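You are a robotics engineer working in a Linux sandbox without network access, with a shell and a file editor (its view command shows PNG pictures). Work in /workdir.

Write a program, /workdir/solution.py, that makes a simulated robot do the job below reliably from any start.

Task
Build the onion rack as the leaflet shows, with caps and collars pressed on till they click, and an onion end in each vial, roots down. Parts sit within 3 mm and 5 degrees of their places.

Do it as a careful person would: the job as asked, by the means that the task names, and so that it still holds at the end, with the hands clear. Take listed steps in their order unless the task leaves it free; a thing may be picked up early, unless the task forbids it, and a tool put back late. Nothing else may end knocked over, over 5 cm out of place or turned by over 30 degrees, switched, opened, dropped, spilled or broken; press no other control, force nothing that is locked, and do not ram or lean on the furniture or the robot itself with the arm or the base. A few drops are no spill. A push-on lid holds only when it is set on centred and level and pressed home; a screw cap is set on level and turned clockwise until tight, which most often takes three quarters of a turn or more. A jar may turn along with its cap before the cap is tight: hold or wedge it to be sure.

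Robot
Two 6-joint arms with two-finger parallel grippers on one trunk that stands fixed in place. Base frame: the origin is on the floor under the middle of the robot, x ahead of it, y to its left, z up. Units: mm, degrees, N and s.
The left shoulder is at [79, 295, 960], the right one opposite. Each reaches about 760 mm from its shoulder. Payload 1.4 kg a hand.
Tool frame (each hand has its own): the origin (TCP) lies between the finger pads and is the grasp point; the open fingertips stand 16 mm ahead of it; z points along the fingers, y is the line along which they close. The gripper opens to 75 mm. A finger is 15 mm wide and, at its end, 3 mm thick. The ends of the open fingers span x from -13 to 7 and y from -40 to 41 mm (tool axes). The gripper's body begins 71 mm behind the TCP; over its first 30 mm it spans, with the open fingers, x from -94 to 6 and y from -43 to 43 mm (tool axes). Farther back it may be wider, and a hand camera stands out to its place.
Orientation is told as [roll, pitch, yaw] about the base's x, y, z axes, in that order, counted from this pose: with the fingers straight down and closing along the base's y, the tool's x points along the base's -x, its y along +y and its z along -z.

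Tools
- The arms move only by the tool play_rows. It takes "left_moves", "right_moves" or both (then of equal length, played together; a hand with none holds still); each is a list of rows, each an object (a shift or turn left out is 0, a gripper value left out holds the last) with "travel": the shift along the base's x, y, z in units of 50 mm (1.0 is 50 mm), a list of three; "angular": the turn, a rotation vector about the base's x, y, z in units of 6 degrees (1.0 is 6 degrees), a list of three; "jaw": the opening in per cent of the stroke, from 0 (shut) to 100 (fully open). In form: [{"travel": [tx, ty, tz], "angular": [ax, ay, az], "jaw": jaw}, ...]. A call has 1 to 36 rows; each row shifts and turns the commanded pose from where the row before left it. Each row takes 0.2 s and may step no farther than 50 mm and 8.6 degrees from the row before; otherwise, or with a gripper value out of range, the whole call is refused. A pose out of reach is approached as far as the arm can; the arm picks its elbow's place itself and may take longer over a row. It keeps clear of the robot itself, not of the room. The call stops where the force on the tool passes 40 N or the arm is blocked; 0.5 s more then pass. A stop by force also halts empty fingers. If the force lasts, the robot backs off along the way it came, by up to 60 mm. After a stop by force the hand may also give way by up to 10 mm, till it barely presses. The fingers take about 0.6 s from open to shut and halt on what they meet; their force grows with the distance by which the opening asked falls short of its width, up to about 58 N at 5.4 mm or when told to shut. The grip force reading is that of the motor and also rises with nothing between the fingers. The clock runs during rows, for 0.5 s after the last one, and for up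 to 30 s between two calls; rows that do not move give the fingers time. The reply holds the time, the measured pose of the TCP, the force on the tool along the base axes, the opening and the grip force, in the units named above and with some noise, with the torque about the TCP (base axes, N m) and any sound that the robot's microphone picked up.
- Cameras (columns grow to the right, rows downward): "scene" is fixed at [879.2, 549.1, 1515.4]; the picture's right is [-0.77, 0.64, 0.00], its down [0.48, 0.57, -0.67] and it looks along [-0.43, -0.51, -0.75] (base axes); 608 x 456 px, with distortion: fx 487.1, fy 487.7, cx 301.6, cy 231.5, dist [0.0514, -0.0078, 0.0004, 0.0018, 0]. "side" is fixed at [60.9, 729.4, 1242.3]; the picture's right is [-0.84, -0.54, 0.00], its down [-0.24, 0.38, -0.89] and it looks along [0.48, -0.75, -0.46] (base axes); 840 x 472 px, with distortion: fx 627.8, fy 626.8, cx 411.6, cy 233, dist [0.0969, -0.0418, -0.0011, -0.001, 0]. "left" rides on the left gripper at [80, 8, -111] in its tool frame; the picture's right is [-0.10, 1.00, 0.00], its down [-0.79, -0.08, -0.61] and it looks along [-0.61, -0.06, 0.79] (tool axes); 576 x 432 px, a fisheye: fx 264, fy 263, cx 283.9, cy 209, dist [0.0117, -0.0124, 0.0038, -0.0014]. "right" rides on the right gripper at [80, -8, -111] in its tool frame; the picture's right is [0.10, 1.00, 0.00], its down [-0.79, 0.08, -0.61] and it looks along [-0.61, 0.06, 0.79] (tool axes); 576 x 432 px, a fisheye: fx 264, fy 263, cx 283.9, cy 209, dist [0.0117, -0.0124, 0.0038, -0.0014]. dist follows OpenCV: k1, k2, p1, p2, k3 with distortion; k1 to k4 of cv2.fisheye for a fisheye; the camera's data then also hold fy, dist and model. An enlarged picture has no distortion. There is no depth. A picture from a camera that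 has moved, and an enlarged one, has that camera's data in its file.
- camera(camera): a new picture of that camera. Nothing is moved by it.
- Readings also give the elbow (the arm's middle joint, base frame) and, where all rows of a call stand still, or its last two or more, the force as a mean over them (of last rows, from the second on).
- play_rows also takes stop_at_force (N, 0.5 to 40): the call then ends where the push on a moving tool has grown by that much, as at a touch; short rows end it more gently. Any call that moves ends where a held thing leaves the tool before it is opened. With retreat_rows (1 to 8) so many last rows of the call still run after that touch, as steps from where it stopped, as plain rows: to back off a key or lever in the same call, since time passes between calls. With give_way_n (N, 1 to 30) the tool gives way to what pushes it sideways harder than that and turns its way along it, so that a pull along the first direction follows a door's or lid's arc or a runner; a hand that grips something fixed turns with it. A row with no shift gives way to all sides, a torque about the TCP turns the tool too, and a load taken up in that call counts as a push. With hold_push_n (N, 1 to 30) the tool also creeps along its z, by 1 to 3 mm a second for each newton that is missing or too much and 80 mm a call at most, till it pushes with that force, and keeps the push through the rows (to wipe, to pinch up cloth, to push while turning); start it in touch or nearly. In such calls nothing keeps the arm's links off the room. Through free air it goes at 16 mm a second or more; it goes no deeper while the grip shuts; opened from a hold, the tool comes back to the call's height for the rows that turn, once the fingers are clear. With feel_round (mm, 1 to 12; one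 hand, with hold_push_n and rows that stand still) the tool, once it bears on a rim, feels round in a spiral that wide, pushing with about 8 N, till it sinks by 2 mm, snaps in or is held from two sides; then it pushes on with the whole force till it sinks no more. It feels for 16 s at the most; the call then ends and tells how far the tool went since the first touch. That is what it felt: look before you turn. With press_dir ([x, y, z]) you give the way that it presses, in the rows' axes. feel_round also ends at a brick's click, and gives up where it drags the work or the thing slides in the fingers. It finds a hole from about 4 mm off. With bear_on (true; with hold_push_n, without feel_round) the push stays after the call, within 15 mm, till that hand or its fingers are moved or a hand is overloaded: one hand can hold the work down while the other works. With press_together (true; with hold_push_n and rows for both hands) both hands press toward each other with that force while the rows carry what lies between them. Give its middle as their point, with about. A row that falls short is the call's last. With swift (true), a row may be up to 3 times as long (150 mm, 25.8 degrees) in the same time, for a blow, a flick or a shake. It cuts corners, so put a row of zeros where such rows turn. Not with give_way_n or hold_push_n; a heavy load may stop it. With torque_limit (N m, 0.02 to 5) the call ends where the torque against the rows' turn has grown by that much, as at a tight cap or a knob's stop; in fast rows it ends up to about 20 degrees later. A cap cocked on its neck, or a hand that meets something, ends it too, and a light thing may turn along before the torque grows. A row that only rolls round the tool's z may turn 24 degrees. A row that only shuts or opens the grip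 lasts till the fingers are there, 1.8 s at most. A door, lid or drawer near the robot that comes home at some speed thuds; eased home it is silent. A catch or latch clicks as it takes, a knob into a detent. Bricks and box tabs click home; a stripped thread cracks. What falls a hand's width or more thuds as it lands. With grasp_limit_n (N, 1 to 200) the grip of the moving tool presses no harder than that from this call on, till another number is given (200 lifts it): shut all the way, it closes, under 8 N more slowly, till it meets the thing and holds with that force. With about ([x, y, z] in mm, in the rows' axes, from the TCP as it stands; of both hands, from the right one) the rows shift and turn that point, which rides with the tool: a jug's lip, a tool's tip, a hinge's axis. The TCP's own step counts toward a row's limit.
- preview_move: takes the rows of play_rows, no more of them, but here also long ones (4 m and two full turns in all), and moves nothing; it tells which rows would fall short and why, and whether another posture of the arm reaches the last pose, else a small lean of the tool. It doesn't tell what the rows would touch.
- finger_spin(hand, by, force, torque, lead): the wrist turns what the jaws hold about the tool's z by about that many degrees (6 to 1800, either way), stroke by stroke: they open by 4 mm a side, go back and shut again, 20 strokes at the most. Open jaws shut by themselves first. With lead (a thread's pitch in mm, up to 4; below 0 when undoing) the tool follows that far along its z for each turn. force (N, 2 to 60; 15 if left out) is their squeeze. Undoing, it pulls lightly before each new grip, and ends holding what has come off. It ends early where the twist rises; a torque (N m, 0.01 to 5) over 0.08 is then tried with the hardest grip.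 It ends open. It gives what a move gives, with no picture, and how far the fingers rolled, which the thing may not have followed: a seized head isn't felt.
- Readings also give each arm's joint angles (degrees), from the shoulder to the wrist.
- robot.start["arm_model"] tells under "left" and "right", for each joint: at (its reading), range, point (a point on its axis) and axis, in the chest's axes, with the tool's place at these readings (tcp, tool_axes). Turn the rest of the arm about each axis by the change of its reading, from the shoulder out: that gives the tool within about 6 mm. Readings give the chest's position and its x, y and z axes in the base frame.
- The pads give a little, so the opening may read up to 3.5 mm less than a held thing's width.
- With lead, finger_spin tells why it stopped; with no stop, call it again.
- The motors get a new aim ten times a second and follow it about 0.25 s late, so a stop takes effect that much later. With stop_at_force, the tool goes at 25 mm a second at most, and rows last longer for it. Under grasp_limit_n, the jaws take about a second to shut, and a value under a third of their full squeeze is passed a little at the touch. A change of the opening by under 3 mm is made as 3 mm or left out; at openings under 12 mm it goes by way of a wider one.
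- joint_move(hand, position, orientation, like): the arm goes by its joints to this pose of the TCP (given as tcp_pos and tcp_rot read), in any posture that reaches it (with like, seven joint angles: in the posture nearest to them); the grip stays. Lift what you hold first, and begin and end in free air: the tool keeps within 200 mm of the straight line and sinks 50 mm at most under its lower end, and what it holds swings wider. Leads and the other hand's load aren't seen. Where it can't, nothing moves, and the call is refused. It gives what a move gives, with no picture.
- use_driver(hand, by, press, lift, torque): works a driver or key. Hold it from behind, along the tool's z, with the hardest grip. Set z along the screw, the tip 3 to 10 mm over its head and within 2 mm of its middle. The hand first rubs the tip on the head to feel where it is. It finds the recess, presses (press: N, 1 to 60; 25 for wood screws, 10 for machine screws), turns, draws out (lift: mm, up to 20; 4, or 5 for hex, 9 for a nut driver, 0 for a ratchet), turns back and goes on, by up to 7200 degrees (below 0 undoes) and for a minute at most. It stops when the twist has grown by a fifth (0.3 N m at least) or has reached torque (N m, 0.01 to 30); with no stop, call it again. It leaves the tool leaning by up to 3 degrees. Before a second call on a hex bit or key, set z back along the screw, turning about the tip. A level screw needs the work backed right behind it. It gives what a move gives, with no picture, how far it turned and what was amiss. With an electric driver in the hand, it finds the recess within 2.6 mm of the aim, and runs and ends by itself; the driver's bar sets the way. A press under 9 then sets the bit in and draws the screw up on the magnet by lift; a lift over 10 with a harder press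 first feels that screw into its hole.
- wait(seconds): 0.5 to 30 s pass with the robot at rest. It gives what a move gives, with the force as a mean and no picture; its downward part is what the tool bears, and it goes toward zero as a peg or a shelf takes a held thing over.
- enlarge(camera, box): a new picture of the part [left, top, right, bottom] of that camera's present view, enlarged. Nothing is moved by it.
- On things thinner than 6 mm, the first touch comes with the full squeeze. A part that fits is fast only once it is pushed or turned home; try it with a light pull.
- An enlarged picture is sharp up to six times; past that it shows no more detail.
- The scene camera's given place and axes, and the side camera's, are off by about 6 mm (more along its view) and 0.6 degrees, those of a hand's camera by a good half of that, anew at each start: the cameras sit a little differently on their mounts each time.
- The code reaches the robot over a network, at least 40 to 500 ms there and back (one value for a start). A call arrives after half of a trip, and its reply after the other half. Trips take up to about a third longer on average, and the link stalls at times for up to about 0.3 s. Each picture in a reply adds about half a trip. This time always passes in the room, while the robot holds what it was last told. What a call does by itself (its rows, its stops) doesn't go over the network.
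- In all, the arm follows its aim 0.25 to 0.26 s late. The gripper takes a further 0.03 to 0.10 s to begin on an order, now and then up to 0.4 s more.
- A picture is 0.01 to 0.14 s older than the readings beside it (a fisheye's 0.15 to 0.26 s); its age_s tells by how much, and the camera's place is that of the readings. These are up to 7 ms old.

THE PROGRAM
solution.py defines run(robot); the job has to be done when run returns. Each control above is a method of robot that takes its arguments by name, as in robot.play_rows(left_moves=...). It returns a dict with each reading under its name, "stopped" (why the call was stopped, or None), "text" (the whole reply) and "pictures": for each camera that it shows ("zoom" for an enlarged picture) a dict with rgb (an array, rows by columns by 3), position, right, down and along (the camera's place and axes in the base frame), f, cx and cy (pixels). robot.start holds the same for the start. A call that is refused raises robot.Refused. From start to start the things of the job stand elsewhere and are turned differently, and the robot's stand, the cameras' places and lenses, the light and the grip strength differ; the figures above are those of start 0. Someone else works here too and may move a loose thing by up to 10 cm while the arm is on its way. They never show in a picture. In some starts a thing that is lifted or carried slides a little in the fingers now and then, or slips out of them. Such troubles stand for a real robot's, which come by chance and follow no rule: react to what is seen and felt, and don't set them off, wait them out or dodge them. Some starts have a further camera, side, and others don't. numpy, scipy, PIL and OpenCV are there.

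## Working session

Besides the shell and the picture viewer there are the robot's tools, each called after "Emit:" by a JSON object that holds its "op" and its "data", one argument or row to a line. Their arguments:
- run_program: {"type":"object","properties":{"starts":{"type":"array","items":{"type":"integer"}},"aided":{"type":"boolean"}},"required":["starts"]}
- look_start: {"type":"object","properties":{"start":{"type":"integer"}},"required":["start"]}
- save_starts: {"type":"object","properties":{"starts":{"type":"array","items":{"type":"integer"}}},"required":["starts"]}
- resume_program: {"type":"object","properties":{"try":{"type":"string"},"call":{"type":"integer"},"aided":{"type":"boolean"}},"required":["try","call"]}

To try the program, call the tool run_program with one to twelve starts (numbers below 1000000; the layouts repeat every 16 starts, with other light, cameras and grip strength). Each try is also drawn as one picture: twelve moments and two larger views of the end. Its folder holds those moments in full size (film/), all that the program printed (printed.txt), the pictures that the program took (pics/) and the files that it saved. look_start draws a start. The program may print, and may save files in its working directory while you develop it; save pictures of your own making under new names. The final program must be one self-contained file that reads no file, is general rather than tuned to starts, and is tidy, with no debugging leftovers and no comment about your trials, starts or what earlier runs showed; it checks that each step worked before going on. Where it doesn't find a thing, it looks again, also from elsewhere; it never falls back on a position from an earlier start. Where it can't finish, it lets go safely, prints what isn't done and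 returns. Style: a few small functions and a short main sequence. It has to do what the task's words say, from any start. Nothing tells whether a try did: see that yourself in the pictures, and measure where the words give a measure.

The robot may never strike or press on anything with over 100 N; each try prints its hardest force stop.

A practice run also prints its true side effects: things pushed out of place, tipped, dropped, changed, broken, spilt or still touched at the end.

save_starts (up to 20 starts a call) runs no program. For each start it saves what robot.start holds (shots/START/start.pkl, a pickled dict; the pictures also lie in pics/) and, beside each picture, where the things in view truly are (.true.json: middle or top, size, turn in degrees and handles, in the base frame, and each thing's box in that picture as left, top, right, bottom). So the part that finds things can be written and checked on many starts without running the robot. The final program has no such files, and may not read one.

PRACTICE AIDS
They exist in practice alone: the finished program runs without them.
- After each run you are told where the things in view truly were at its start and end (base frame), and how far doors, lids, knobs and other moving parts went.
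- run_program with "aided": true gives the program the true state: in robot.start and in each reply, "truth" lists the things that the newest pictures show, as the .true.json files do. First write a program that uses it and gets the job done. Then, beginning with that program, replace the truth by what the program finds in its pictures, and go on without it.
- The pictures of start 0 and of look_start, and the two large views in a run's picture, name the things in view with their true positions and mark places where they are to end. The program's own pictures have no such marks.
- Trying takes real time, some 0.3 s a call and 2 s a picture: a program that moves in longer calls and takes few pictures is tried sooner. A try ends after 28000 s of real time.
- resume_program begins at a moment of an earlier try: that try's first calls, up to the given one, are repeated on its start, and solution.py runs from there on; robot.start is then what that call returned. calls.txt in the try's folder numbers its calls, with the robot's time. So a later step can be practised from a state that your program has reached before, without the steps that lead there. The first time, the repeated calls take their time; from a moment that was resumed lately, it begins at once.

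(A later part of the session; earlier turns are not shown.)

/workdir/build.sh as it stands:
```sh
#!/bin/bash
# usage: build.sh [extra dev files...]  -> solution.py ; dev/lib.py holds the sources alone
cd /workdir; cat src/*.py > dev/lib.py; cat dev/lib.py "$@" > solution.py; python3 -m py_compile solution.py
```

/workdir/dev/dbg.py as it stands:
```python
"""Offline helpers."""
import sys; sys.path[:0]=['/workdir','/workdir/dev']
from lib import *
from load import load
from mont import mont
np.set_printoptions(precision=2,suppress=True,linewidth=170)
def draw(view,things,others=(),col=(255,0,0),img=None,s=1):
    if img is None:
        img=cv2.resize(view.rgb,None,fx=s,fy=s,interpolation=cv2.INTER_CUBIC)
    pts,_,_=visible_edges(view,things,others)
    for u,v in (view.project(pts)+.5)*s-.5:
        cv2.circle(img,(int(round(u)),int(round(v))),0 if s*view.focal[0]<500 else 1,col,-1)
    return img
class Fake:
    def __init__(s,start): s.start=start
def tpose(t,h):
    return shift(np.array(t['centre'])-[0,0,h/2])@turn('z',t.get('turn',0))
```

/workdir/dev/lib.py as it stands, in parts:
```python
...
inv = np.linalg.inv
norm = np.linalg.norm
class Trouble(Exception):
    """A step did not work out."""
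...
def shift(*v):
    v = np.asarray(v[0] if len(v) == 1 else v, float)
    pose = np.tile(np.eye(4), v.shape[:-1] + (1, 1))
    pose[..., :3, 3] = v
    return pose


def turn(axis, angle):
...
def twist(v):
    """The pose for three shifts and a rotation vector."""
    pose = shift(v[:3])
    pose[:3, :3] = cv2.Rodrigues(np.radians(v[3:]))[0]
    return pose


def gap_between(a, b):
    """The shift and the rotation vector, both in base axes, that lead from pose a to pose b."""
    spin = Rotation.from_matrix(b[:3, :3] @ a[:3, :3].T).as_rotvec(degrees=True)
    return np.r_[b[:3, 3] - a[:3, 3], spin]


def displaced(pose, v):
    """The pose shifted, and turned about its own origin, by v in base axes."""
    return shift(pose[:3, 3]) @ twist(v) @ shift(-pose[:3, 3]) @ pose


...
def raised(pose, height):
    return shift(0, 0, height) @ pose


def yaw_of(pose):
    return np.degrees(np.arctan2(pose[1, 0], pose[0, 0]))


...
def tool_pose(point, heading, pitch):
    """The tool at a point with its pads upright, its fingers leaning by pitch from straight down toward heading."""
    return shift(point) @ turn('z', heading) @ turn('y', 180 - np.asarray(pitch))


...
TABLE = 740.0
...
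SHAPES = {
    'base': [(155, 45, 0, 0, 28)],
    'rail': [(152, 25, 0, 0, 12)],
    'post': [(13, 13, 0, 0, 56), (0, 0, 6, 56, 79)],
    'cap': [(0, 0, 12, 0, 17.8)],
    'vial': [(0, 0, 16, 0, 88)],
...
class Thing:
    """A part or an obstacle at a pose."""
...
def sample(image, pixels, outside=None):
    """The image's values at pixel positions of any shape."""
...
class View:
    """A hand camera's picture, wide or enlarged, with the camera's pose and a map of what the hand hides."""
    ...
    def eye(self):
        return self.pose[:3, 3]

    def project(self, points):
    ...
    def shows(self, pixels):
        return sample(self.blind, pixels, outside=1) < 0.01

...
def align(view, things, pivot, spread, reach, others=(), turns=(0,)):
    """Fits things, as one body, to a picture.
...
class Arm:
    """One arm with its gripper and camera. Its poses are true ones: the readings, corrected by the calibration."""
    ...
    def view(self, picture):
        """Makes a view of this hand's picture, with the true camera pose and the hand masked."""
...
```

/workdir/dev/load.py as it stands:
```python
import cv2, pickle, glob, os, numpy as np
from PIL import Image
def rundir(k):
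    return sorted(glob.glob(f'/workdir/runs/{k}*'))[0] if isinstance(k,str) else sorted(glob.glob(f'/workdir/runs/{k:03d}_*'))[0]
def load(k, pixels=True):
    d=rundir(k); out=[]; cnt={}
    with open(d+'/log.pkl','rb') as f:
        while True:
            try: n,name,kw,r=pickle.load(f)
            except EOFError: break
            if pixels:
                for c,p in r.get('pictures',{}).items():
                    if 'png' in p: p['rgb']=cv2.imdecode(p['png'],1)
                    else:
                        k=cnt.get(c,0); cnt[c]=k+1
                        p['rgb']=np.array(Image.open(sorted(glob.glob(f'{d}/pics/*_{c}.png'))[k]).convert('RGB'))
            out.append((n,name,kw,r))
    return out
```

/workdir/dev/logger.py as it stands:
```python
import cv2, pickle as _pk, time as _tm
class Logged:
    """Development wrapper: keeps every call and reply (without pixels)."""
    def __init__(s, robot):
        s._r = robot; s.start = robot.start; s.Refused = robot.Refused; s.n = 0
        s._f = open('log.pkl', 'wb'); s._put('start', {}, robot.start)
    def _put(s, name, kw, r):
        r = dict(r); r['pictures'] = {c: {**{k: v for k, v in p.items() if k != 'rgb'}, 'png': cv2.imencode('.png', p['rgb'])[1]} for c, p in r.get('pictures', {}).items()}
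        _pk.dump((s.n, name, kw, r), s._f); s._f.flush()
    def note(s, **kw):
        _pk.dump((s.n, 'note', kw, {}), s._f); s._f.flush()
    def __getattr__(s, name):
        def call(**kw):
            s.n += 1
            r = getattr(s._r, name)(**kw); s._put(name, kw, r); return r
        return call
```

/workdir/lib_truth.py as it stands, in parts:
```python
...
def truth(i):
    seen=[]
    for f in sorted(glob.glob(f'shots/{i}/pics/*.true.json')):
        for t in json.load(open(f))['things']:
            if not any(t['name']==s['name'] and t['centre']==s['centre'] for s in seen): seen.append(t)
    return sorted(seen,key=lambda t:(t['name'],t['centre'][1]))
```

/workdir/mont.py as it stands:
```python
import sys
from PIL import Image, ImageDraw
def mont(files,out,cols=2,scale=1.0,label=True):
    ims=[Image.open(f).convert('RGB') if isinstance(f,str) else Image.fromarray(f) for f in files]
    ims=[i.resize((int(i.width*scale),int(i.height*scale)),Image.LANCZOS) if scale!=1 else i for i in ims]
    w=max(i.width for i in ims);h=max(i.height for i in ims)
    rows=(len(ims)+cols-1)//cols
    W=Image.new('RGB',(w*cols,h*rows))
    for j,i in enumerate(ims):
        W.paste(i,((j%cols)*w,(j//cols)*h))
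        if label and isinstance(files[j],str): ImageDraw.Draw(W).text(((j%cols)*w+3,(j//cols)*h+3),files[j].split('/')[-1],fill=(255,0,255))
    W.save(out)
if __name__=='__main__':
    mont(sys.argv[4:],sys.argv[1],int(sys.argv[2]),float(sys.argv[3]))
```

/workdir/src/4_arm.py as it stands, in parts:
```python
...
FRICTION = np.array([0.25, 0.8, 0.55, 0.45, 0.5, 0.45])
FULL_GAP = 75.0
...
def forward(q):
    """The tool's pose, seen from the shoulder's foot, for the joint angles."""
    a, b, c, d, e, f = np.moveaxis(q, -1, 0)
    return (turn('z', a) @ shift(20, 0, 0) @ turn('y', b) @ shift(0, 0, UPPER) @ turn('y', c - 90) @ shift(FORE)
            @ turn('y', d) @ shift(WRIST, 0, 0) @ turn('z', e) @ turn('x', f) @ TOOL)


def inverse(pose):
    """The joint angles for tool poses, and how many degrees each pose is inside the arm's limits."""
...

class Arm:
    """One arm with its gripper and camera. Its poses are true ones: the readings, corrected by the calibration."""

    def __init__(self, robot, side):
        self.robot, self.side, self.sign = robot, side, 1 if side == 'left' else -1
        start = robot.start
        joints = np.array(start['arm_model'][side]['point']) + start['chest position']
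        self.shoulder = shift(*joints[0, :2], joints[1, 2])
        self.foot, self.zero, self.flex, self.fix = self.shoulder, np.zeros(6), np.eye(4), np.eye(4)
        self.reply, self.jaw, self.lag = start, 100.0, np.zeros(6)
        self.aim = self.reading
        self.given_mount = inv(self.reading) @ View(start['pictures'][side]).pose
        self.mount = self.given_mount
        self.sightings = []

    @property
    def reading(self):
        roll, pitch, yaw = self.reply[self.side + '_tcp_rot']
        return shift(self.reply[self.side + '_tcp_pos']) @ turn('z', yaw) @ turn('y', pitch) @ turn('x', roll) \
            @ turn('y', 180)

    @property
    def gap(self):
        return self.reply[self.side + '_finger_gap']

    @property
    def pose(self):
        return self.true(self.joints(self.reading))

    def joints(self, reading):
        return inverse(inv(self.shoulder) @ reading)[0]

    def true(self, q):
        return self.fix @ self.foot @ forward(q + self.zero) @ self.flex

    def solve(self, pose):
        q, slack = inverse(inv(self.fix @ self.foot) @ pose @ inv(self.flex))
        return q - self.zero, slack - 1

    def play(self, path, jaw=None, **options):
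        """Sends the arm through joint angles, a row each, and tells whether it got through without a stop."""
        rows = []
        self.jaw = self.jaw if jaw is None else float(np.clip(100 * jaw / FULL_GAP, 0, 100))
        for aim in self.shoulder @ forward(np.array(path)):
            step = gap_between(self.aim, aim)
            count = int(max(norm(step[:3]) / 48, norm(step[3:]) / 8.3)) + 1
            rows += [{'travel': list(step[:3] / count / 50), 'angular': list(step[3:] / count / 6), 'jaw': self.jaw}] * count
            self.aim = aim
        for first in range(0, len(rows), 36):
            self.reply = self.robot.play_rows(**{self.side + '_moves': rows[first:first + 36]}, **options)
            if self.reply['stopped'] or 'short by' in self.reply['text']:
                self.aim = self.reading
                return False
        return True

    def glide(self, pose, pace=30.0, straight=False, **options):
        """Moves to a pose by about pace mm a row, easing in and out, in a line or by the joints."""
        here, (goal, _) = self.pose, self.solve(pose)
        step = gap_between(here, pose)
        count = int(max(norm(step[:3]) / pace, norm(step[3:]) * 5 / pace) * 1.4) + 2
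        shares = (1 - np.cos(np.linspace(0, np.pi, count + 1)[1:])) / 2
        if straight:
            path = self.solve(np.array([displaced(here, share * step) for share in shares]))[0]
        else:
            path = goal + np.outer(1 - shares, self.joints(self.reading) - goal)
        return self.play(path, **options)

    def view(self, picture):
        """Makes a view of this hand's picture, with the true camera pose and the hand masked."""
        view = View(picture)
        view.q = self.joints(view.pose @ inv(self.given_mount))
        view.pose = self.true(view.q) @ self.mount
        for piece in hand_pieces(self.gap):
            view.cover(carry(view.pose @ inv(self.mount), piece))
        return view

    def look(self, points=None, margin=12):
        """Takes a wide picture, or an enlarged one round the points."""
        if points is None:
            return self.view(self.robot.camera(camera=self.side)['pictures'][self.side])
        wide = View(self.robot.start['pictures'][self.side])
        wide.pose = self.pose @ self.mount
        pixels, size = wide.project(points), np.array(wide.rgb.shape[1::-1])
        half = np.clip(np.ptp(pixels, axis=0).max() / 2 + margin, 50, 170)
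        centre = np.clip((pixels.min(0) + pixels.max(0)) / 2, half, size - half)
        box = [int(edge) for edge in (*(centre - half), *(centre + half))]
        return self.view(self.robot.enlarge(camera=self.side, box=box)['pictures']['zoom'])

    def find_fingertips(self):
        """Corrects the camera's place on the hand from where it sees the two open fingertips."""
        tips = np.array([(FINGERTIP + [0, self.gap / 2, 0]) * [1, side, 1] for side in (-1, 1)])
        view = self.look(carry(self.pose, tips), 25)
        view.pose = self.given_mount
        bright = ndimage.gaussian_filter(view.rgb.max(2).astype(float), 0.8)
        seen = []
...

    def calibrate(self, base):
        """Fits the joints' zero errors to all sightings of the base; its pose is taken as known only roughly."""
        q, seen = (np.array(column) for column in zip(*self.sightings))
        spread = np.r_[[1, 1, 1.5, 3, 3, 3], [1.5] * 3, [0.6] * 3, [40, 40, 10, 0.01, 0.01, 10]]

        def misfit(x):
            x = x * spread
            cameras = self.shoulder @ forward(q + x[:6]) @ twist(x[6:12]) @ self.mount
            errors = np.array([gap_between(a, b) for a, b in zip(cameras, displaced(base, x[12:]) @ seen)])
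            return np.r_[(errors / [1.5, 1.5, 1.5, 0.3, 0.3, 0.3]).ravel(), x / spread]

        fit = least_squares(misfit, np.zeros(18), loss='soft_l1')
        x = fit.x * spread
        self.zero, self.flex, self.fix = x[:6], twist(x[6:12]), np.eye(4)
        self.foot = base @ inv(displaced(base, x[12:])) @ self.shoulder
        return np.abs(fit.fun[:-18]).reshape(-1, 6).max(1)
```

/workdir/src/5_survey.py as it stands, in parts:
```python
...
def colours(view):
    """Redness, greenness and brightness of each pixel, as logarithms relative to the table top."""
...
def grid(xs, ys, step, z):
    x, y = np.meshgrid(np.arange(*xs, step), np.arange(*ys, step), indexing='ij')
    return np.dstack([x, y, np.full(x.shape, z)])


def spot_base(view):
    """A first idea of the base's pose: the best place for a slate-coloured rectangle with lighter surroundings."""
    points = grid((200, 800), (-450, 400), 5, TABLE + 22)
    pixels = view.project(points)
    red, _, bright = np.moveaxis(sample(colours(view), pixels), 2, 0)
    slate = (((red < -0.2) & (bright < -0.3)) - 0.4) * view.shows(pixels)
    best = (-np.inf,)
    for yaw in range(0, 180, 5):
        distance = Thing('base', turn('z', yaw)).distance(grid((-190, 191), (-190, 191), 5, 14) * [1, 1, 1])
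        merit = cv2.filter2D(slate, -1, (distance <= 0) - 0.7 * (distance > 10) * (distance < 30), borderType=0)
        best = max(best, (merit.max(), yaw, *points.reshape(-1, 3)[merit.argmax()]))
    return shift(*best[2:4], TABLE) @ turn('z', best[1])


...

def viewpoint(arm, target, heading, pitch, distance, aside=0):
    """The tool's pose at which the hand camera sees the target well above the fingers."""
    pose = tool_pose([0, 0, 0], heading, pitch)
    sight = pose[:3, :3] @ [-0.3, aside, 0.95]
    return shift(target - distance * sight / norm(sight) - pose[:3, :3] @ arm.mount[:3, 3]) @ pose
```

View /tmp/m1.png

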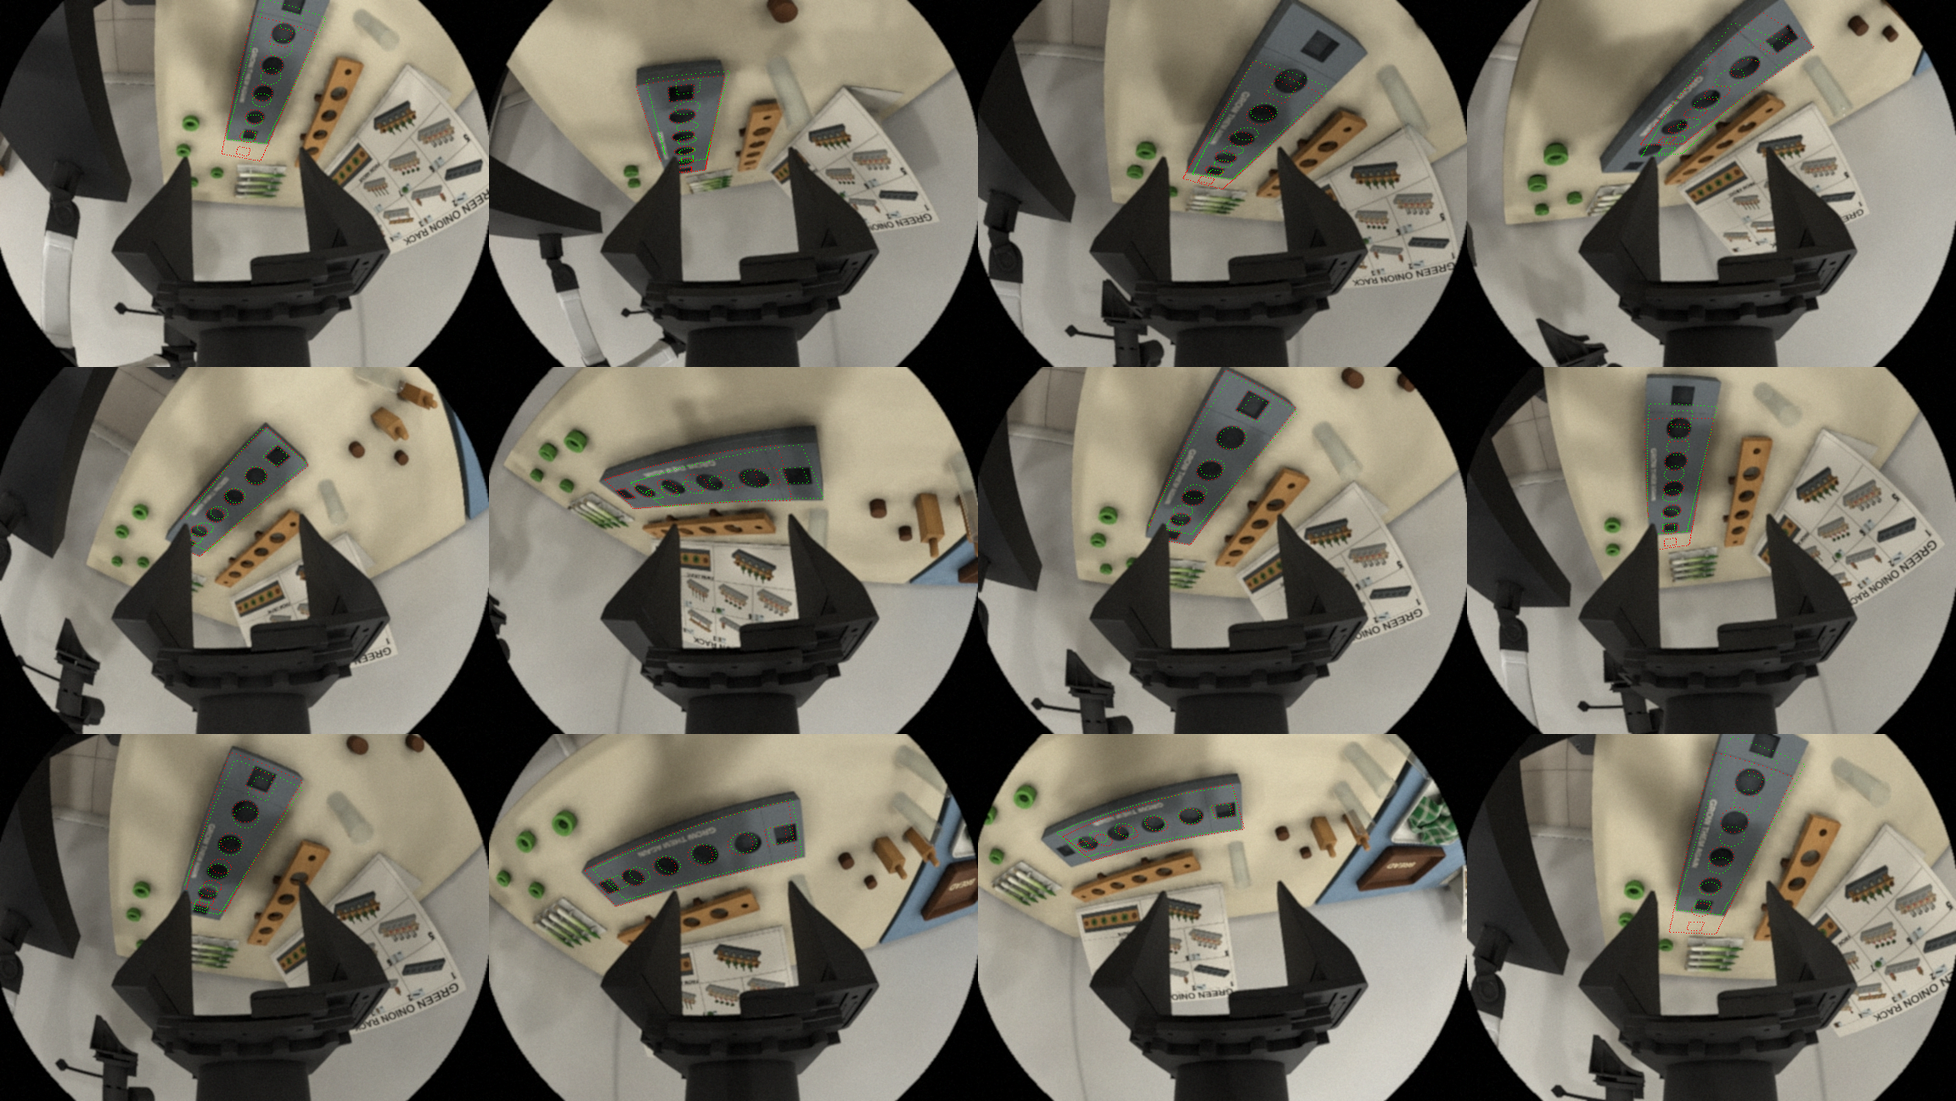

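```bash
cd /workdir && python3 - <<'EOF'
import re
s=open('src/5_survey.py').read()
a=s.index('def spot_base'); b=s.index('def viewpoint')
s=s[:a]+'''def spot_base(view, level):
    """A first idea of the base's pose: the best place for a slate-coloured rectangle with lighter surroundings."""
    points = grid((200, 800), (-450, 400), 5, level + 22)
    pixels = view.project(points)
    red, _, bright = np.moveaxis(sample(colours(view), pixels), 2, 0)
    slate = (((red < -0.2) & (bright < -0.3)) - 0.4) * view.shows(pixels)
    best = (-np.inf,)
    for yaw in range(0, 180, 5):
        distance = Thing('base', turn('z', yaw)).distance(grid((-190, 191), (-190, 191), 5, 14))
        merit = cv2.filter2D(slate, -1, (distance <= 0) - 0.7 * (distance > 10) * (distance < 30), borderType=0)
        best = max(best, (merit.max(), yaw, *points.reshape(-1, 3)[merit.argmax()]))
    return shift(*best[2:4], level) @ turn('z', best[1])


def fit_base(view, guesses):
    """The base's pose in a picture, from the first of the guesses that leads to a good fit, or None."""
    for pose in guesses:
        base = Thing('base', pose)
        for spread, reach, turns in ([15] * 3 + [4] * 3, 45, range(-9, 10, 3)), *[([6] * 3 + [2] * 3, 10, [0])] * 2:
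            move, share = align(view, [base], shift(base.middle), spread, reach, turns=turns)
            base.pose = move @ base.pose
        if share > 0.8:
            return base.pose
    return None


'''+s[b:]
open('src/5_survey.py','w').write(s)
EOF
./build.sh; cat > dev/t_cal.py <<'EOF'
from dbg import *
for key in('004_start4','004_start0'):
  L=load(key)
  for side in('left','right'):
    st=L[0][3]; arm=Arm(Fake(st),side); out=[]
    for n,name,kw,r in L:
        if name=='camera' and kw['camera']==side:
            v=arm.view(r['pictures'][side]); k=[0]
            def gs():
                for dz in(0,18,-18,36,-36):
                    k[0]+=1; yield spot_base(v,TABLE+dz)
            p=fit_base(v,gs())
            out.append('--' if p is None else f'{k[0]}:{p[0,3]:.0f},{p[1,3]:.0f},{p[2,3]:.0f}')
    print(key,side,*out)
EOF
cd dev && time python3 t_cal.py
```

```text
004_start4 left 2:420,-142,755 2:431,-134,760 -- 4:412,-145,762 1:433,-138,754 4:422,-139,765 1:423,-142,757 2:429,-142,758 2:428,-137,756 2:424,-142,756 4:429,-148,765 -- 1:429,-135,770 2:422,-140,759 2:420,-136,756 1:433,-134,762 4:437,-132,764 4:420,-137,769 2:432,-137,756 1:428,-132,758 2:428,-132,759 1:429,-141,754
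004_start4 right 1:423,-109,743 1:420,-112,739 1:423,-111,739 1:423,-114,746 2:423,-114,746 1:422,-111,740 -- 1:420,-113,738 1:422,-112,738 1:424,-116,741 1:421,-115,739 1:418,-110,736 1:419,-112,736 -- 1:420,-111,737 1:423,-114,738 1:419,-114,737 1:421,-113,740 1:425,-109,744 1:422,-110,742 1:421,-113,739 1:424,-111,743
004_start0 left 1:518,-44,734 1:538,-43,745 1:533,-34,739 1:533,-42,744 1:529,-38,742 1:519,-49,739 1:527,-41,744 1:525,-41,740 1:526,-38,739 1:517,-43,735 1:530,-40,743 1:535,-34,746 1:522,-42,742 1:527,-39,740 -- 1:528,-41,742 1:526,-34,741 1:520,-38,737 1:521,-44,738 1:532,-31,737 1:532,-43,744 1:532,-46,744
004_start0 right 1:529,-43,733 1:532,-37,737 1:532,-38,735 1:533,-37,735 1:531,-42,735 1:531,-42,735 1:528,-44,737 1:533,-41,737 1:531,-37,738 1:531,-46,735 1:530,-47,736 1:533,-37,737 -- 1:531,-42,745 1:532,-40,735 1:533,-42,738 1:531,-39,737 1:533,-41,737 1:533,-40,738 1:534,-42,737 1:533,-46,737 1:530,-44,738
real	0m42.155s
user	0m41.098s
sys	0m2.566s
```

```bash
cd /workdir && python3 - <<'EOF'
s=open('src/4_arm.py').read()
a=s.index('class Arm:'); b=s.index('    def view(self, picture):')
s=s[:a]+'''class Arm:
    """One arm with its gripper and camera. Its poses are true ones: the readings, corrected by the calibration."""

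    def __init__(self, robot, side):
        self.robot, self.side, self.sign = robot, side, 1 if side == 'left' else -1
        self.reply, self.jaw = robot.start, 100.0
        joints = np.array(self.reply['arm_model'][side]['point']) + self.reply['chest position']
        self.foot = self.shoulder = shift(*joints[0, :2], joints[1, 2])
        self.zero, self.flex = np.zeros(6), np.eye(4)
        self.aim, self.lag = self.reading, np.zeros(6)
        self.mount = self.given_mount = inv(self.reading) @ View(self.reply['pictures'][side]).pose

    @property
    def reading(self):
        roll, pitch, yaw = self.reply[self.side + '_tcp_rot']
        spin = turn('z', yaw) @ turn('y', pitch) @ turn('x', roll) @ turn('y', 180)
        return shift(self.reply[self.side + '_tcp_pos']) @ spin

    @property
    def gap(self):
        return self.reply[self.side + '_finger_gap']

    @property
    def pose(self):
        return self.true(self.joints(self.reading))

    def joints(self, reading):
        return inverse(inv(self.shoulder) @ reading)[0]

    def true(self, q):
        return self.foot @ forward(q + self.zero) @ self.flex

    def solve(self, pose):
        q, slack = inverse(inv(self.foot) @ pose @ inv(self.flex))
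        return q - self.zero, slack

    def play(self, path, gap=None, **options):
        """Sends the arm through joint angles, a row each, and tells whether it got through without a stop."""
        rows = []
        self.jaw = self.jaw if gap is None else float(np.clip(100 * gap / FULL_GAP, 0, 100))
        for aim in self.shoulder @ forward(np.array(path) + self.lag):
            step = gap_between(self.aim, aim)
            count = int(max(norm(step[:3]) / 48, norm(step[3:]) / 8.3)) + 1
            step = step / count / [50, 50, 50, 6, 6, 6]
            rows += count * [{'travel': step[:3].tolist(), 'angular': step[3:].tolist(), 'jaw': self.jaw}]
            self.aim = aim
        for first in range(0, len(rows), 36):
            self.reply = self.robot.play_rows(**{self.side + '_moves': rows[first:first + 36]}, **options)
            if self.reply['stopped'] or 'short by' in self.reply['text']:
                self.aim, self.lag = self.reading, np.zeros(6)
                return False
        return True

    @property
    def target(self):
        """The joint angles that the arm was last sent to."""
        return self.joints(self.aim) - self.lag

    def route(self, start, end, pace, straight):
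        """Joint angles from one pose to another, about pace mm apart, easing in and out."""
        step = gap_between(start, end)
        count = int(max(norm(step[:3]), norm(step[3:]) * 5) / pace * 1.5) + 2
        shares = (1 - np.cos(np.linspace(0, np.pi, count + 1)[1:])) / 2
        if straight:
            return self.solve(np.array([displaced(start, share * step) for share in shares]))[0]
        return np.outer(1 - shares, self.solve(start)[0]) + np.outer(shares, self.solve(end)[0])

    def glide(self, pose, pace=40.0, straight=False, **options):
        return self.play(self.route(self.true(self.target), pose, pace, straight), **options)

    def settle(self, pose, tolerance=0.25):
        """Creeps to a pose. Every joint ends turning the way it will go on downward, so that friction and play
        are taken up alike each time."""
        goal = self.solve(pose)[0]
        way = np.where(self.solve(raised(pose, -10))[0] - goal < -0.02, -1, 1)
        back = np.ones(6, bool)
        for _ in range(5):
            start = goal - way * back * (2 * FRICTION + 0.5)
            if not self.play([start, start, (start + goal) / 2, goal, goal] if back.any() else [goal, goal]):
                break
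            error = goal - self.joints(self.reading)
            self.lag = self.lag + error
            if np.abs(gap_between(self.pose, pose) * [1, 1, 1, 2, 2, 2]).max() < tolerance:
                break
            back = error * way < -0.02

'''+s[b:]
a=s.index('    def calibrate(self, base):')
s=s[:a]+'''    def calibrate(self, sightings, base):
        """Fits the joints' zero errors to sightings of the base, each the joint angles and the camera's pose as seen
        from the base. Returns where this arm finds the base, starting from a rough pose."""
        q, seen = (np.array(column) for column in zip(*sightings))
        spread = np.r_[[1, 1, 1.5, 3, 3, 3], [1.5] * 3, [0.6] * 3, [60, 60, 10, 0.01, 0.01, 15]]

        def misfit(x):
            x = x * spread
            cameras = self.shoulder @ forward(q + x[:6]) @ twist(x[6:12]) @ self.mount
            errors = np.array([gap_between(a, b) for a, b in zip(cameras, displaced(base, x[12:]) @ seen)])
            return np.r_[(errors / [1.5, 1.5, 1.5, 0.3, 0.3, 0.3]).ravel(), x / spread]

        x = least_squares(misfit, np.zeros(18), loss='soft_l1').x * spread
        self.zero, self.flex = x[:6], twist(x[6:12])
        return displaced(base, x[12:])
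'''
open('src/4_arm.py','w').write(s)

s=open('src/5_survey.py').read()
s+='''

def level(pose):
    """The pose stood upright on the table."""
    return shift(*pose[:2, 3], TABLE) @ turn('z', yaw_of(pose))


def lookouts(arm):
    """Poses from which an arm's camera overlooks the table."""
    return [tool_pose([x, arm.sign * y, z], arm.sign * heading, pitch) for x, y, z, heading, pitch in
            [(420, 70, 970, -10, 18), (500, 330, 950, 10, 32), (350, 370, 950, 0, 0), (350, 130, 950, 0, 0)]]


def base_lookouts(arm, base):
    """Poses from which an arm's camera sees the base, in postures that differ widely."""
    centre = base[:3, 3]
    bearing = np.degrees(np.arctan2(*(centre - arm.foot[:3, 3])[1::-1]))
    poses = [viewpoint(arm, centre, bearing + arm.sign * swing, pitch, distance, arm.sign * aside) for
             swing, pitch, distance, aside in [(-35, 10, 290, 0.2), (-30, 35, 330, -0.2), (0, 45, 350, 0),
                                               (45, 35, 320, 0.2), (45, 5, 270, -0.2)]]
    poses = [raised(pose, max(0, TABLE + 160 - pose[2, 3])) for pose in poses]
    return [pose for pose in poses if arm.solve(pose)[1] > 3]


def park(arm):
    arm.glide(tool_pose([270, arm.sign * 400, 1000], 0, 0), gap=FULL_GAP)


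def calibrate(arm, base=None):
    """Calibrates an arm on the base, whose pose the first arm finds. Returns that pose and the views taken."""
    views, sightings, tips_found, seen = [], [], False, base
    poses = lookouts(arm)
    while poses:
        arm.glide(poses.pop(0))
        tips_found = tips_found or arm.find_fingertips()
        views.append(arm.look())
        guesses = [seen] if sightings else (spot_base(views[-1], TABLE + off) for off in (0, 18, -18, 36, -36))
        pose = fit_base(views[-1], guesses)
        if pose is None:
            continue
        if not sightings:
            seen = level(pose)
            poses += base_lookouts(arm, seen)
        sightings.append((views[-1].q, inv(pose) @ views[-1].pose))
        seen = arm.calibrate(sightings, level(seen))
    park(arm)
    if len(sightings) < 3 or not tips_found:
        raise Trouble(f'the {arm.side} arm could not calibrate itself on the base')
    base = level(seen) if base is None else base
    if base[:3, 0] @ seen[:3, 0] < 0:
        seen = seen @ turn('z', 180)
    arm.foot = base @ inv(seen) @ arm.shoulder
    for view in views:
        view.pose = arm.true(view.q) @ arm.mount
    return base, views
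'''
open('src/5_survey.py','w').write(s)
EOF
cat > dev/exp4.py <<'EOF'


def run(robot):
    import time
    robot=Logged(robot)
    arms=[Arm(robot,s) for s in('left','right')]
    for a in arms: park(a)
    base=None
    for a in arms:
        t=time.process_time()
        try: base,views=calibrate(a,base)
        except Trouble as e: print(e); continue
        robot.note(what='cal',side=a.side,zero=a.zero,flex=a.flex,mount=a.mount,foot=a.foot,base=base,poses=[v.pose for v in views])
        print(a.side,len(views),a.zero.round(1),(a.mount[:3,3]-a.given_mount[:3,3]).round(1),base[:2,3].round(1),round(yaw_of(base),1),round(time.process_time()-t))
EOF
./build.sh dev/logger.py dev/exp4.py; cat > dev/t_views.py <<'EOF'
from dbg import *
import pickle
for i in range(16):
    st=pickle.load(open(f'../shots/{i}/start.pkl','rb'))
    from lib_truth import truth
    import os; os.chdir('..'); b=[t for t in truth(i) if t['name']=='slate base'][0]; os.chdir('dev')
    base=shift(*b['centre'][:2],740)@turn('z',b['yaw'])
    for side in('left','right'):
        a=Arm(Fake(st),side)
        P=base_lookouts(a,base)
        print(i,side,b['centre'][:2],[int(a.solve(p)[1]) for p in lookouts(a)],[tuple(p[:3,3].astype(int).tolist()) for p in P])
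EOF
cd dev; python3 t_views.py | head -32
```

```text
0 left [530.0, -42.0] [23, 51, 17, 14] [(529, 97, 900), (382, 54, 900)]
0 right [530.0, -42.0] [23, 51, 17, 14] [(457, -43, 900), (513, -181, 900), (372, -120, 900), (434, 58, 900)]
1 left [424.0, -93.0] [23, 51, 17, 14] [(355, -68, 900), (451, 44, 900), (299, 30, 900), (301, -158, 900)]
1 right [424.0, -93.0] [23, 51, 17, 14] [(350, -94, 900), (407, -231, 900), (327, 7, 900), (400, -132, 900)]
2 left [457.0, -144.0] [23, 51, 17, 14] [(487, -7, 900), (334, -18, 900)]
2 right [457.0, -144.0] [23, 51, 17, 14] [(384, -134, 900), (421, -278, 900), (375, -30, 900), (428, -180, 900)]
3 left [483.0, -128.0] [23, 51, 17, 14] [(505, 9, 900), (354, -8, 900)]
3 right [483.0, -128.0] [23, 51, 17, 14] [(411, -118, 900), (450, -262, 900), (401, -16, 900), (456, -165, 900)]
4 left [420.0, -120.0] [23, 51, 17, 14] [(351, -92, 900), (452, 16, 900), (299, 8, 900), (294, -181, 900)]
4 right [420.0, -120.0] [23, 51, 17, 14] [(347, -118, 900), (397, -258, 900), (328, -15, 900), (393, -159, 900)]
5 left [553.0, -55.0] [23, 51, 17, 14] [(552, 85, 900), (405, 41, 900)]
5 right [553.0, -55.0] [23, 51, 17, 14] [(480, -53, 900), (530, -193, 900), (392, -126, 900), (461, 50, 900)]
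6 left [451.0, -42.0] [23, 51, 17, 14] [(380, -25, 900), (464, 97, 900), (314, 68, 900), (336, -119, 900), (436, 3, 900)]
6 right [451.0, -42.0] [23, 51, 17, 14] [(377, -48, 900), (444, -181, 900), (348, 52, 900), (430, -83, 900)]
7 left [459.0, 18.0] [23, 51, 17, 14] [(387, 27, 900), (457, 158, 900), (311, 113, 900), (352, -71, 900), (439, 61, 900)]
7 right [459.0, 18.0] [23, 51, 17, 14] [(386, 4, 900), (464, -121, 900), (315, -84, 900), (347, 102, 900), (441, -24, 900)]
8 left [515.0, -61.0] [23, 51, 17, 14] [(520, 79, 900), (371, 42, 900)]
8 right [515.0, -61.0] [23, 51, 17, 14] [(442, -61, 900), (495, -200, 900), (355, -136, 900), (420, 41, 900), (489, -101, 900)]
9 left [410.0, 12.0] [23, 51, 17, 14] [(338, 26, 900), (418, 151, 900), (297, -70, 900), (393, 55, 900)]
9 right [410.0, 12.0] [23, 51, 17, 14] [(339, -5, 900), (424, -127, 900), (294, 88, 900), (395, -33, 900)]
10 left [451.0, -95.0] [23, 51, 17, 14] [(381, -72, 900), (473, 43, 900), (321, 24, 900), (330, -165, 900)]
10 right [451.0, -95.0] [23, 51, 17, 14] [(377, -95, 900), (430, -233, 900), (357, 8, 900), (425, -134, 900)]
11 left [396.0, 55.0] [23, 51, 17, 14] [(323, 64, 900), (395, 194, 900), (289, -34, 900), (378, 97, 900)]
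11 right [396.0, 55.0] [23, 51, 17, 14] [(327, 32, 900), (422, -81, 900), (270, -67, 900), (275, 121, 900), (386, 8, 900)]
12 left [506.0, -56.0] [23, 51, 17, 14] [(512, 84, 900), (363, 47, 900), (394, -139, 900)]
12 right [506.0, -56.0] [23, 51, 17, 14] [(432, -57, 900), (488, -194, 900), (348, -133, 900), (410, 45, 900), (481, -96, 900)]
13 left [514.0, -100.0] [23, 51, 17, 14] [(527, 39, 900), (377, 10, 900)]
13 right [514.0, -100.0] [23, 51, 17, 14] [(441, -93, 900), (484, -235, 900), (350, -162, 900), (428, 9, 900), (487, -137, 900)]
14 left [462.0, -95.0] [23, 51, 17, 14] [(483, 43, 900), (331, 23, 900), (342, -165, 900)]
14 right [462.0, -95.0] [23, 51, 17, 14] [(388, -93, 900), (439, -232, 900), (370, 10, 900), (436, -133, 900)]
15 left [449.0, -111.0] [23, 51, 17, 14] [(475, 26, 900), (322, 10, 900), (327, -178, 900)]
15 right [449.0, -111.0] [23, 51, 17, 14] [(376, -107, 900), (425, -248, 900), (359, -5, 900), (423, -150, 900)]
```

```bash
cd /workdir && python3 - <<'EOF'
s=open('src/5_survey.py').read()
a=s.index('def viewpoint'); b=s.index('def level')
s=s[:a]+'''def viewpoint(arm, target, heading, pitch, height, aside=0):
    """A pose with the tool at the height from which the camera sees the target well above the fingers, or as near to
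    that as the arm reaches."""
    pose = tool_pose([0, 0, height], heading, pitch)
    eye, sight = (pose @ arm.mount)[:3, 3], pose[:3, :3] @ [-0.3, aside, 0.95]
    pose = shift(target - eye - sight * (target[2] - eye[2]) / sight[2]) @ pose
    inward = (arm.foot[:3, 3] - pose[:3, 3]) * [1, 1, 0]
    poses = shift(np.outer(np.linspace(0, 0.4, 21), inward)) @ pose
    return poses[np.minimum(arm.solve(poses)[1], 8).argmax()]


'''+s[b:]
a=s.index('    poses = [viewpoint('); b=s.index('def park')
s=s[:a]+'''    poses = [viewpoint(arm, centre, bearing + arm.sign * swing, pitch, TABLE + height, arm.sign * aside) for
             swing, pitch, height, aside in [(-30, 10, 160, 0.2), (-25, 35, 160, -0.2), (0, 25, 230, 0),
                                             (45, 35, 160, 0.2), (45, 5, 170, -0.2)]]
    return [pose for pose in poses if arm.solve(pose)[1] > 3]


'''+s[b:]
open('src/5_survey.py','w').write(s)
EOF
./build.sh dev/logger.py dev/exp4.py; cd dev; python3 t_views.py | cut -c1-200| awk 'NR<=12'
```

```text
0 left [530.0, -42.0] [23, 51, 17, 14] [(431, -17, 900), (514, 106, 900), (401, 40, 970), (398, -129, 900), (437, 45, 910)]
0 right [530.0, -42.0] [23, 51, 17, 14] [(456, -37, 900), (497, -188, 900), (393, -108, 970), (418, 67, 900), (466, -98, 910)]
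1 left [424.0, -93.0] [23, 51, 17, 14] [(352, -73, 900), (439, 56, 900), (315, 13, 970), (283, -162, 900), (381, -19, 910)]
1 right [424.0, -93.0] [23, 51, 17, 14] [(349, -89, 900), (392, -238, 900), (287, -160, 970), (311, 16, 900), (387, -135, 910)]
2 left [457.0, -144.0] [23, 51, 17, 14] [(360, -90, 900), (474, 4, 900), (350, -35, 970), (300, -180, 900), (376, -28, 910)]
2 right [457.0, -144.0] [23, 51, 17, 14] [(384, -129, 900), (405, -283, 900), (312, -191, 970), (361, -19, 900), (415, -181, 910)]
3 left [483.0, -128.0] [23, 51, 17, 14] [(375, -70, 900), (492, 20, 900), (370, -26, 970), (329, -172, 900), (396, -16, 910)]
3 right [483.0, -128.0] [23, 51, 17, 14] [(411, -112, 900), (435, -265, 900), (342, -176, 970), (389, -7, 900), (443, -166, 910)]
4 left [420.0, -120.0] [23, 51, 17, 14] [(348, -97, 900), (439, 28, 900), (314, -9, 970), (276, -185, 900), (372, -37, 910)]
4 right [420.0, -120.0] [23, 51, 17, 14] [(346, -113, 900), (381, -265, 900), (280, -181, 970), (312, -5, 900), (380, -161, 910)]
5 left [553.0, -55.0] [23, 51, 17, 14] [(436, -14, 900), (537, 95, 900), (424, 28, 970), (406, -124, 900), (437, 47, 910)]
5 right [553.0, -55.0] [23, 51, 17, 14] [(479, -48, 900), (513, -200, 900), (412, -116, 970), (445, 60, 900), (477, -112, 910)]
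```

Emit:
{"op": "run_program", "data": {
  "starts": [0,4],
  "aided": true
}}

```text
start 0: the program ran to its end; ended at 70 s after 44 calls; force stops 0; side effects: none; picture: runs/006_start0/film.png
truly, at the start (base frame, mm): slate base middle [530.0, -42.0, 754.0], turned -85.0 degrees; square post middle [412.0, 254.0, 780.0], turned -178.0 degrees; square post middle [413.0, -72.0, 780.0], turned -63.0 degrees; vial rail middle [686.0, 40.0, 758.0], turned -96.0 degrees; growing vial middle [402.0, 308.0, 784.0], turned -152.0 degrees; green onion end middle [566.0, -311.0, 759.0], turned -66.0 degrees; growing vial middle [415.0, 102.0, 784.0], turned -112.0 degrees; green onion end middle [583.0, -347.0, 759.0], turned -66.0 degrees; growing vial middle [594.0, 347.0, 784.0], turned -93.0 degrees; green onion end middle [599.0, -383.0, 759.0], turned -66.0 degrees; growing vial middle [523.0, 196.0, 784.0], turned 36.0 degrees; green onion end middle [616.0, -420.0, 759.0], turned -66.0 degrees; post cap middle [508.0, 300.0, 749.0], turned -124.0 degrees; post cap middle [772.0, 238.0, 749.0], turned -21.0 degrees; vial collar middle [419.0, -3.0, 749.0], turned -123.0 degrees; vial collar middle [429.0, -215.0, 749.0], turned -176.0 degrees
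truly, at the end (base frame, mm): slate base middle [530.0, -42.0, 754.0], turned -85.0 degrees; square post middle [412.0, 254.0, 780.0], turned -178.0 degrees; square post middle [413.0, -72.0, 780.0], turned -63.0 degrees; vial rail middle [686.0, 40.0, 758.0], turned -96.0 degrees; growing vial middle [402.0, 308.0, 784.0], turned -152.0 degrees; green onion end middle [566.0, -311.0, 759.0], turned -66.0 degrees; growing vial middle [415.0, 102.0, 784.0], turned -112.0 degrees; green onion end middle [583.0, -347.0, 759.0], turned -66.0 degrees; growing vial middle [594.0, 347.0, 784.0], turned -93.0 degrees; green onion end middle [599.0, -383.0, 759.0], turned -66.0 degrees; growing vial middle [523.0, 196.0, 784.0], turned 36.0 degrees; green onion end middle [616.0, -420.0, 759.0], turned -66.0 degrees; post cap middle [508.0, 300.0, 749.0], turned -124.0 degrees; post cap middle [772.0, 238.0, 749.0], turned -21.0 degrees; vial collar middle [419.0, -3.0, 749.0], turned -123.0 degrees; vial collar middle [429.0, -215.0, 749.0], turned -176.0 degrees
left 9 [ 0.   0.1 -0.5  0.9  1.  -3.6] [-5.8 -4.4  5.4] [532.9 -40. ] 95.5 3
right 9 [-0.  -0.1 -0.2 -0.1 -1.   0.7] [ 1.6  1.5 -1.3] [532.9 -40. ] 95.5 3

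start 4: the program ran to its end; ended at 76 s after 44 calls; force stops 0; side effects: none; picture: runs/006_start4/film.png
truly, at the start (base frame, mm): slate base middle [420.0, -120.0, 754.0], turned -88.0 degrees; square post middle [480.0, 180.0, 780.0], turned -178.0 degrees; square post middle [465.0, 245.0, 780.0], turned 133.0 degrees; vial rail middle [567.0, -195.0, 758.0], turned -80.0 degrees; growing vial middle [281.0, 253.0, 784.0], turned -83.0 degrees; green onion end middle [498.0, -406.0, 759.0], turned -82.0 degrees; growing vial middle [327.0, 195.0, 784.0], turned -31.0 degrees; green onion end middle [503.0, -446.0, 759.0], turned -82.0 degrees; growing vial middle [400.0, 200.0, 784.0], turned -60.0 degrees; green onion end middle [509.0, -485.0, 759.0], turned -82.0 degrees; growing vial middle [531.0, 29.0, 784.0], turned -163.0 degrees; green onion end middle [514.0, -525.0, 759.0], turned -82.0 degrees; post cap middle [501.0, 113.0, 749.0], turned 58.0 degrees; post cap middle [569.0, 177.0, 749.0], turned -16.0 degrees; vial collar middle [305.0, -256.0, 749.0], turned 63.0 degrees; vial collar middle [293.0, -347.0, 749.0], turned 12.0 degrees
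truly, at the end (base frame, mm): slate base middle [420.0, -120.0, 754.0], turned -88.0 degrees; square post middle [480.0, 180.0, 780.0], turned -178.0 degrees; square post middle [465.0, 245.0, 780.0], turned 133.0 degrees; vial rail middle [567.0, -195.0, 758.0], turned -80.0 degrees; growing vial middle [281.0, 253.0, 784.0], turned -83.0 degrees; green onion end middle [498.0, -406.0, 759.0], turned -82.0 degrees; growing vial middle [327.0, 195.0, 784.0], turned -31.0 degrees; green onion end middle [503.0, -446.0, 759.0], turned -82.0 degrees; growing vial middle [400.0, 200.0, 784.0], turned -60.0 degrees; green onion end middle [509.0, -485.0, 759.0], turned -82.0 degrees; growing vial middle [531.0, 29.0, 784.0], turned -163.0 degrees; green onion end middle [514.0, -525.0, 759.0], turned -82.0 degrees; post cap middle [501.0, 113.0, 749.0], turned 58.0 degrees; post cap middle [569.0, 177.0, 749.0], turned -16.0 degrees; vial collar middle [305.0, -256.0, 749.0], turned 63.0 degrees; vial collar middle [293.0, -347.0, 749.0], turned 12.0 degrees
left 9 [ 0.   0.8 -1.2  4.7 -0.   4.6] [ 0.8 -2.6  1. ] [ 405.2 -119.4] 91.7 3
right 9 [-0.   0.   0.2  0.3 -1.4 -0.3] [ 1.5 -0.3  0.2] [ 405.2 -119.4] 91.7 3
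```

```bash
cd /workdir/dev && cat >> dbg.py <<'EOF'
def survey_of(key):
    """views with calibrated poses, base, arms, truth moved into the program's world"""
    L=load(key); st=L[0][3]; arms={s:Arm(Fake(st),s) for s in('left','right')}; views=[]; truth=[]
    pics={'left':[],'right':[]}
    for n,name,kw,r in L:
        for t in r.get('truth',[]):
            if not any(t['name']==s['name'] and t['centre']==s['centre'] for s in truth): truth.append(t)
        if name=='camera': pics[kw['camera']].append(r['pictures'][kw['camera']])
        if name=='note' and kw.get('what')=='cal':
            a=arms[kw['side']]; a.zero,a.flex,a.mount,a.foot=kw['zero'],kw['flex'],kw['mount'],kw['foot']; base=kw['base']
            for p in pics[kw['side']]:
                v=a.view(p); v.side=a.side; views.append(v)
    b=[t for t in truth if t['name']=='slate base'][0]
    B=shift(*b['centre'][:2],740)@turn('z',b['yaw'])
    if B[:3,0]@base[:3,0]<0: B=B@turn('z',180)
    W=base@inv(B)
    kinds={'slate base':'base','square post':'post','vial rail':'rail','growing vial':'vial','green onion end':'onion','post cap':'cap','vial collar':'collar'}
    things=[]
    for t in truth:
        k=kinds[t['name']]; h=SHAPES[k][-1][4]
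        P=W@shift(t['centre'])@turn('z',t['yaw'])
        if k=='onion': P=P@turn('x',-90)
        things.append(Thing(k,P@shift(0,0,-h/2)))
    return views,base,arms,things
EOF
cat > t1.py <<'EOF'
from dbg import *
views,base,arms,things=survey_of(sys.argv[1]); ims=[]
for v in views:
    p=fit_base(v,[base]); print(v.side,None if p is None else gap_between(base,p))
    ims.append(draw(v,things))
mont(ims,'/tmp/m1.png',5,.68)
EOF
python3 t1.py 006_start4
```

```text
left [-0.62  0.97 -0.91  0.23  0.75 -0.09]
left None
left [-4.08  1.6  -7.24  0.28  0.38 -0.18]
left [-3.21  0.87 -2.89  0.24 -0.03 -0.38]
left None
left [-0.36 -2.21  0.72 -0.7   0.08  0.11]
left [-0.96 -3.68  3.43 -0.34  0.02 -0.07]
left [-0.69 -4.02  4.77 -0.18 -0.26  0.32]
left [ 0.63 -0.47  2.21 -0.08 -0.07  0.02]
right [ 1.34  0.38 -0.09  0.11 -0.18  0.07]
right [ 0.04 -0.02  0.02 -0.09 -0.    0.21]
right [-3.24 -3.23 -2.14 -0.48  0.45 -0.07]
right [-1.52  0.55  0.02 -0.14  0.15  0.16]
right [-0.62  2.74  0.05  0.46  0.09  0.16]
right [ 0.28 -0.31 -1.13  0.01  0.17 -0.21]
right [ 1.38  0.51 -0.15  0.1  -0.   -0.07]
right [0.1  1.13 2.08 0.21 0.04 0.08]
right [-0.68 -1.67 -0.21 -0.16  0.12 -0.13]
```

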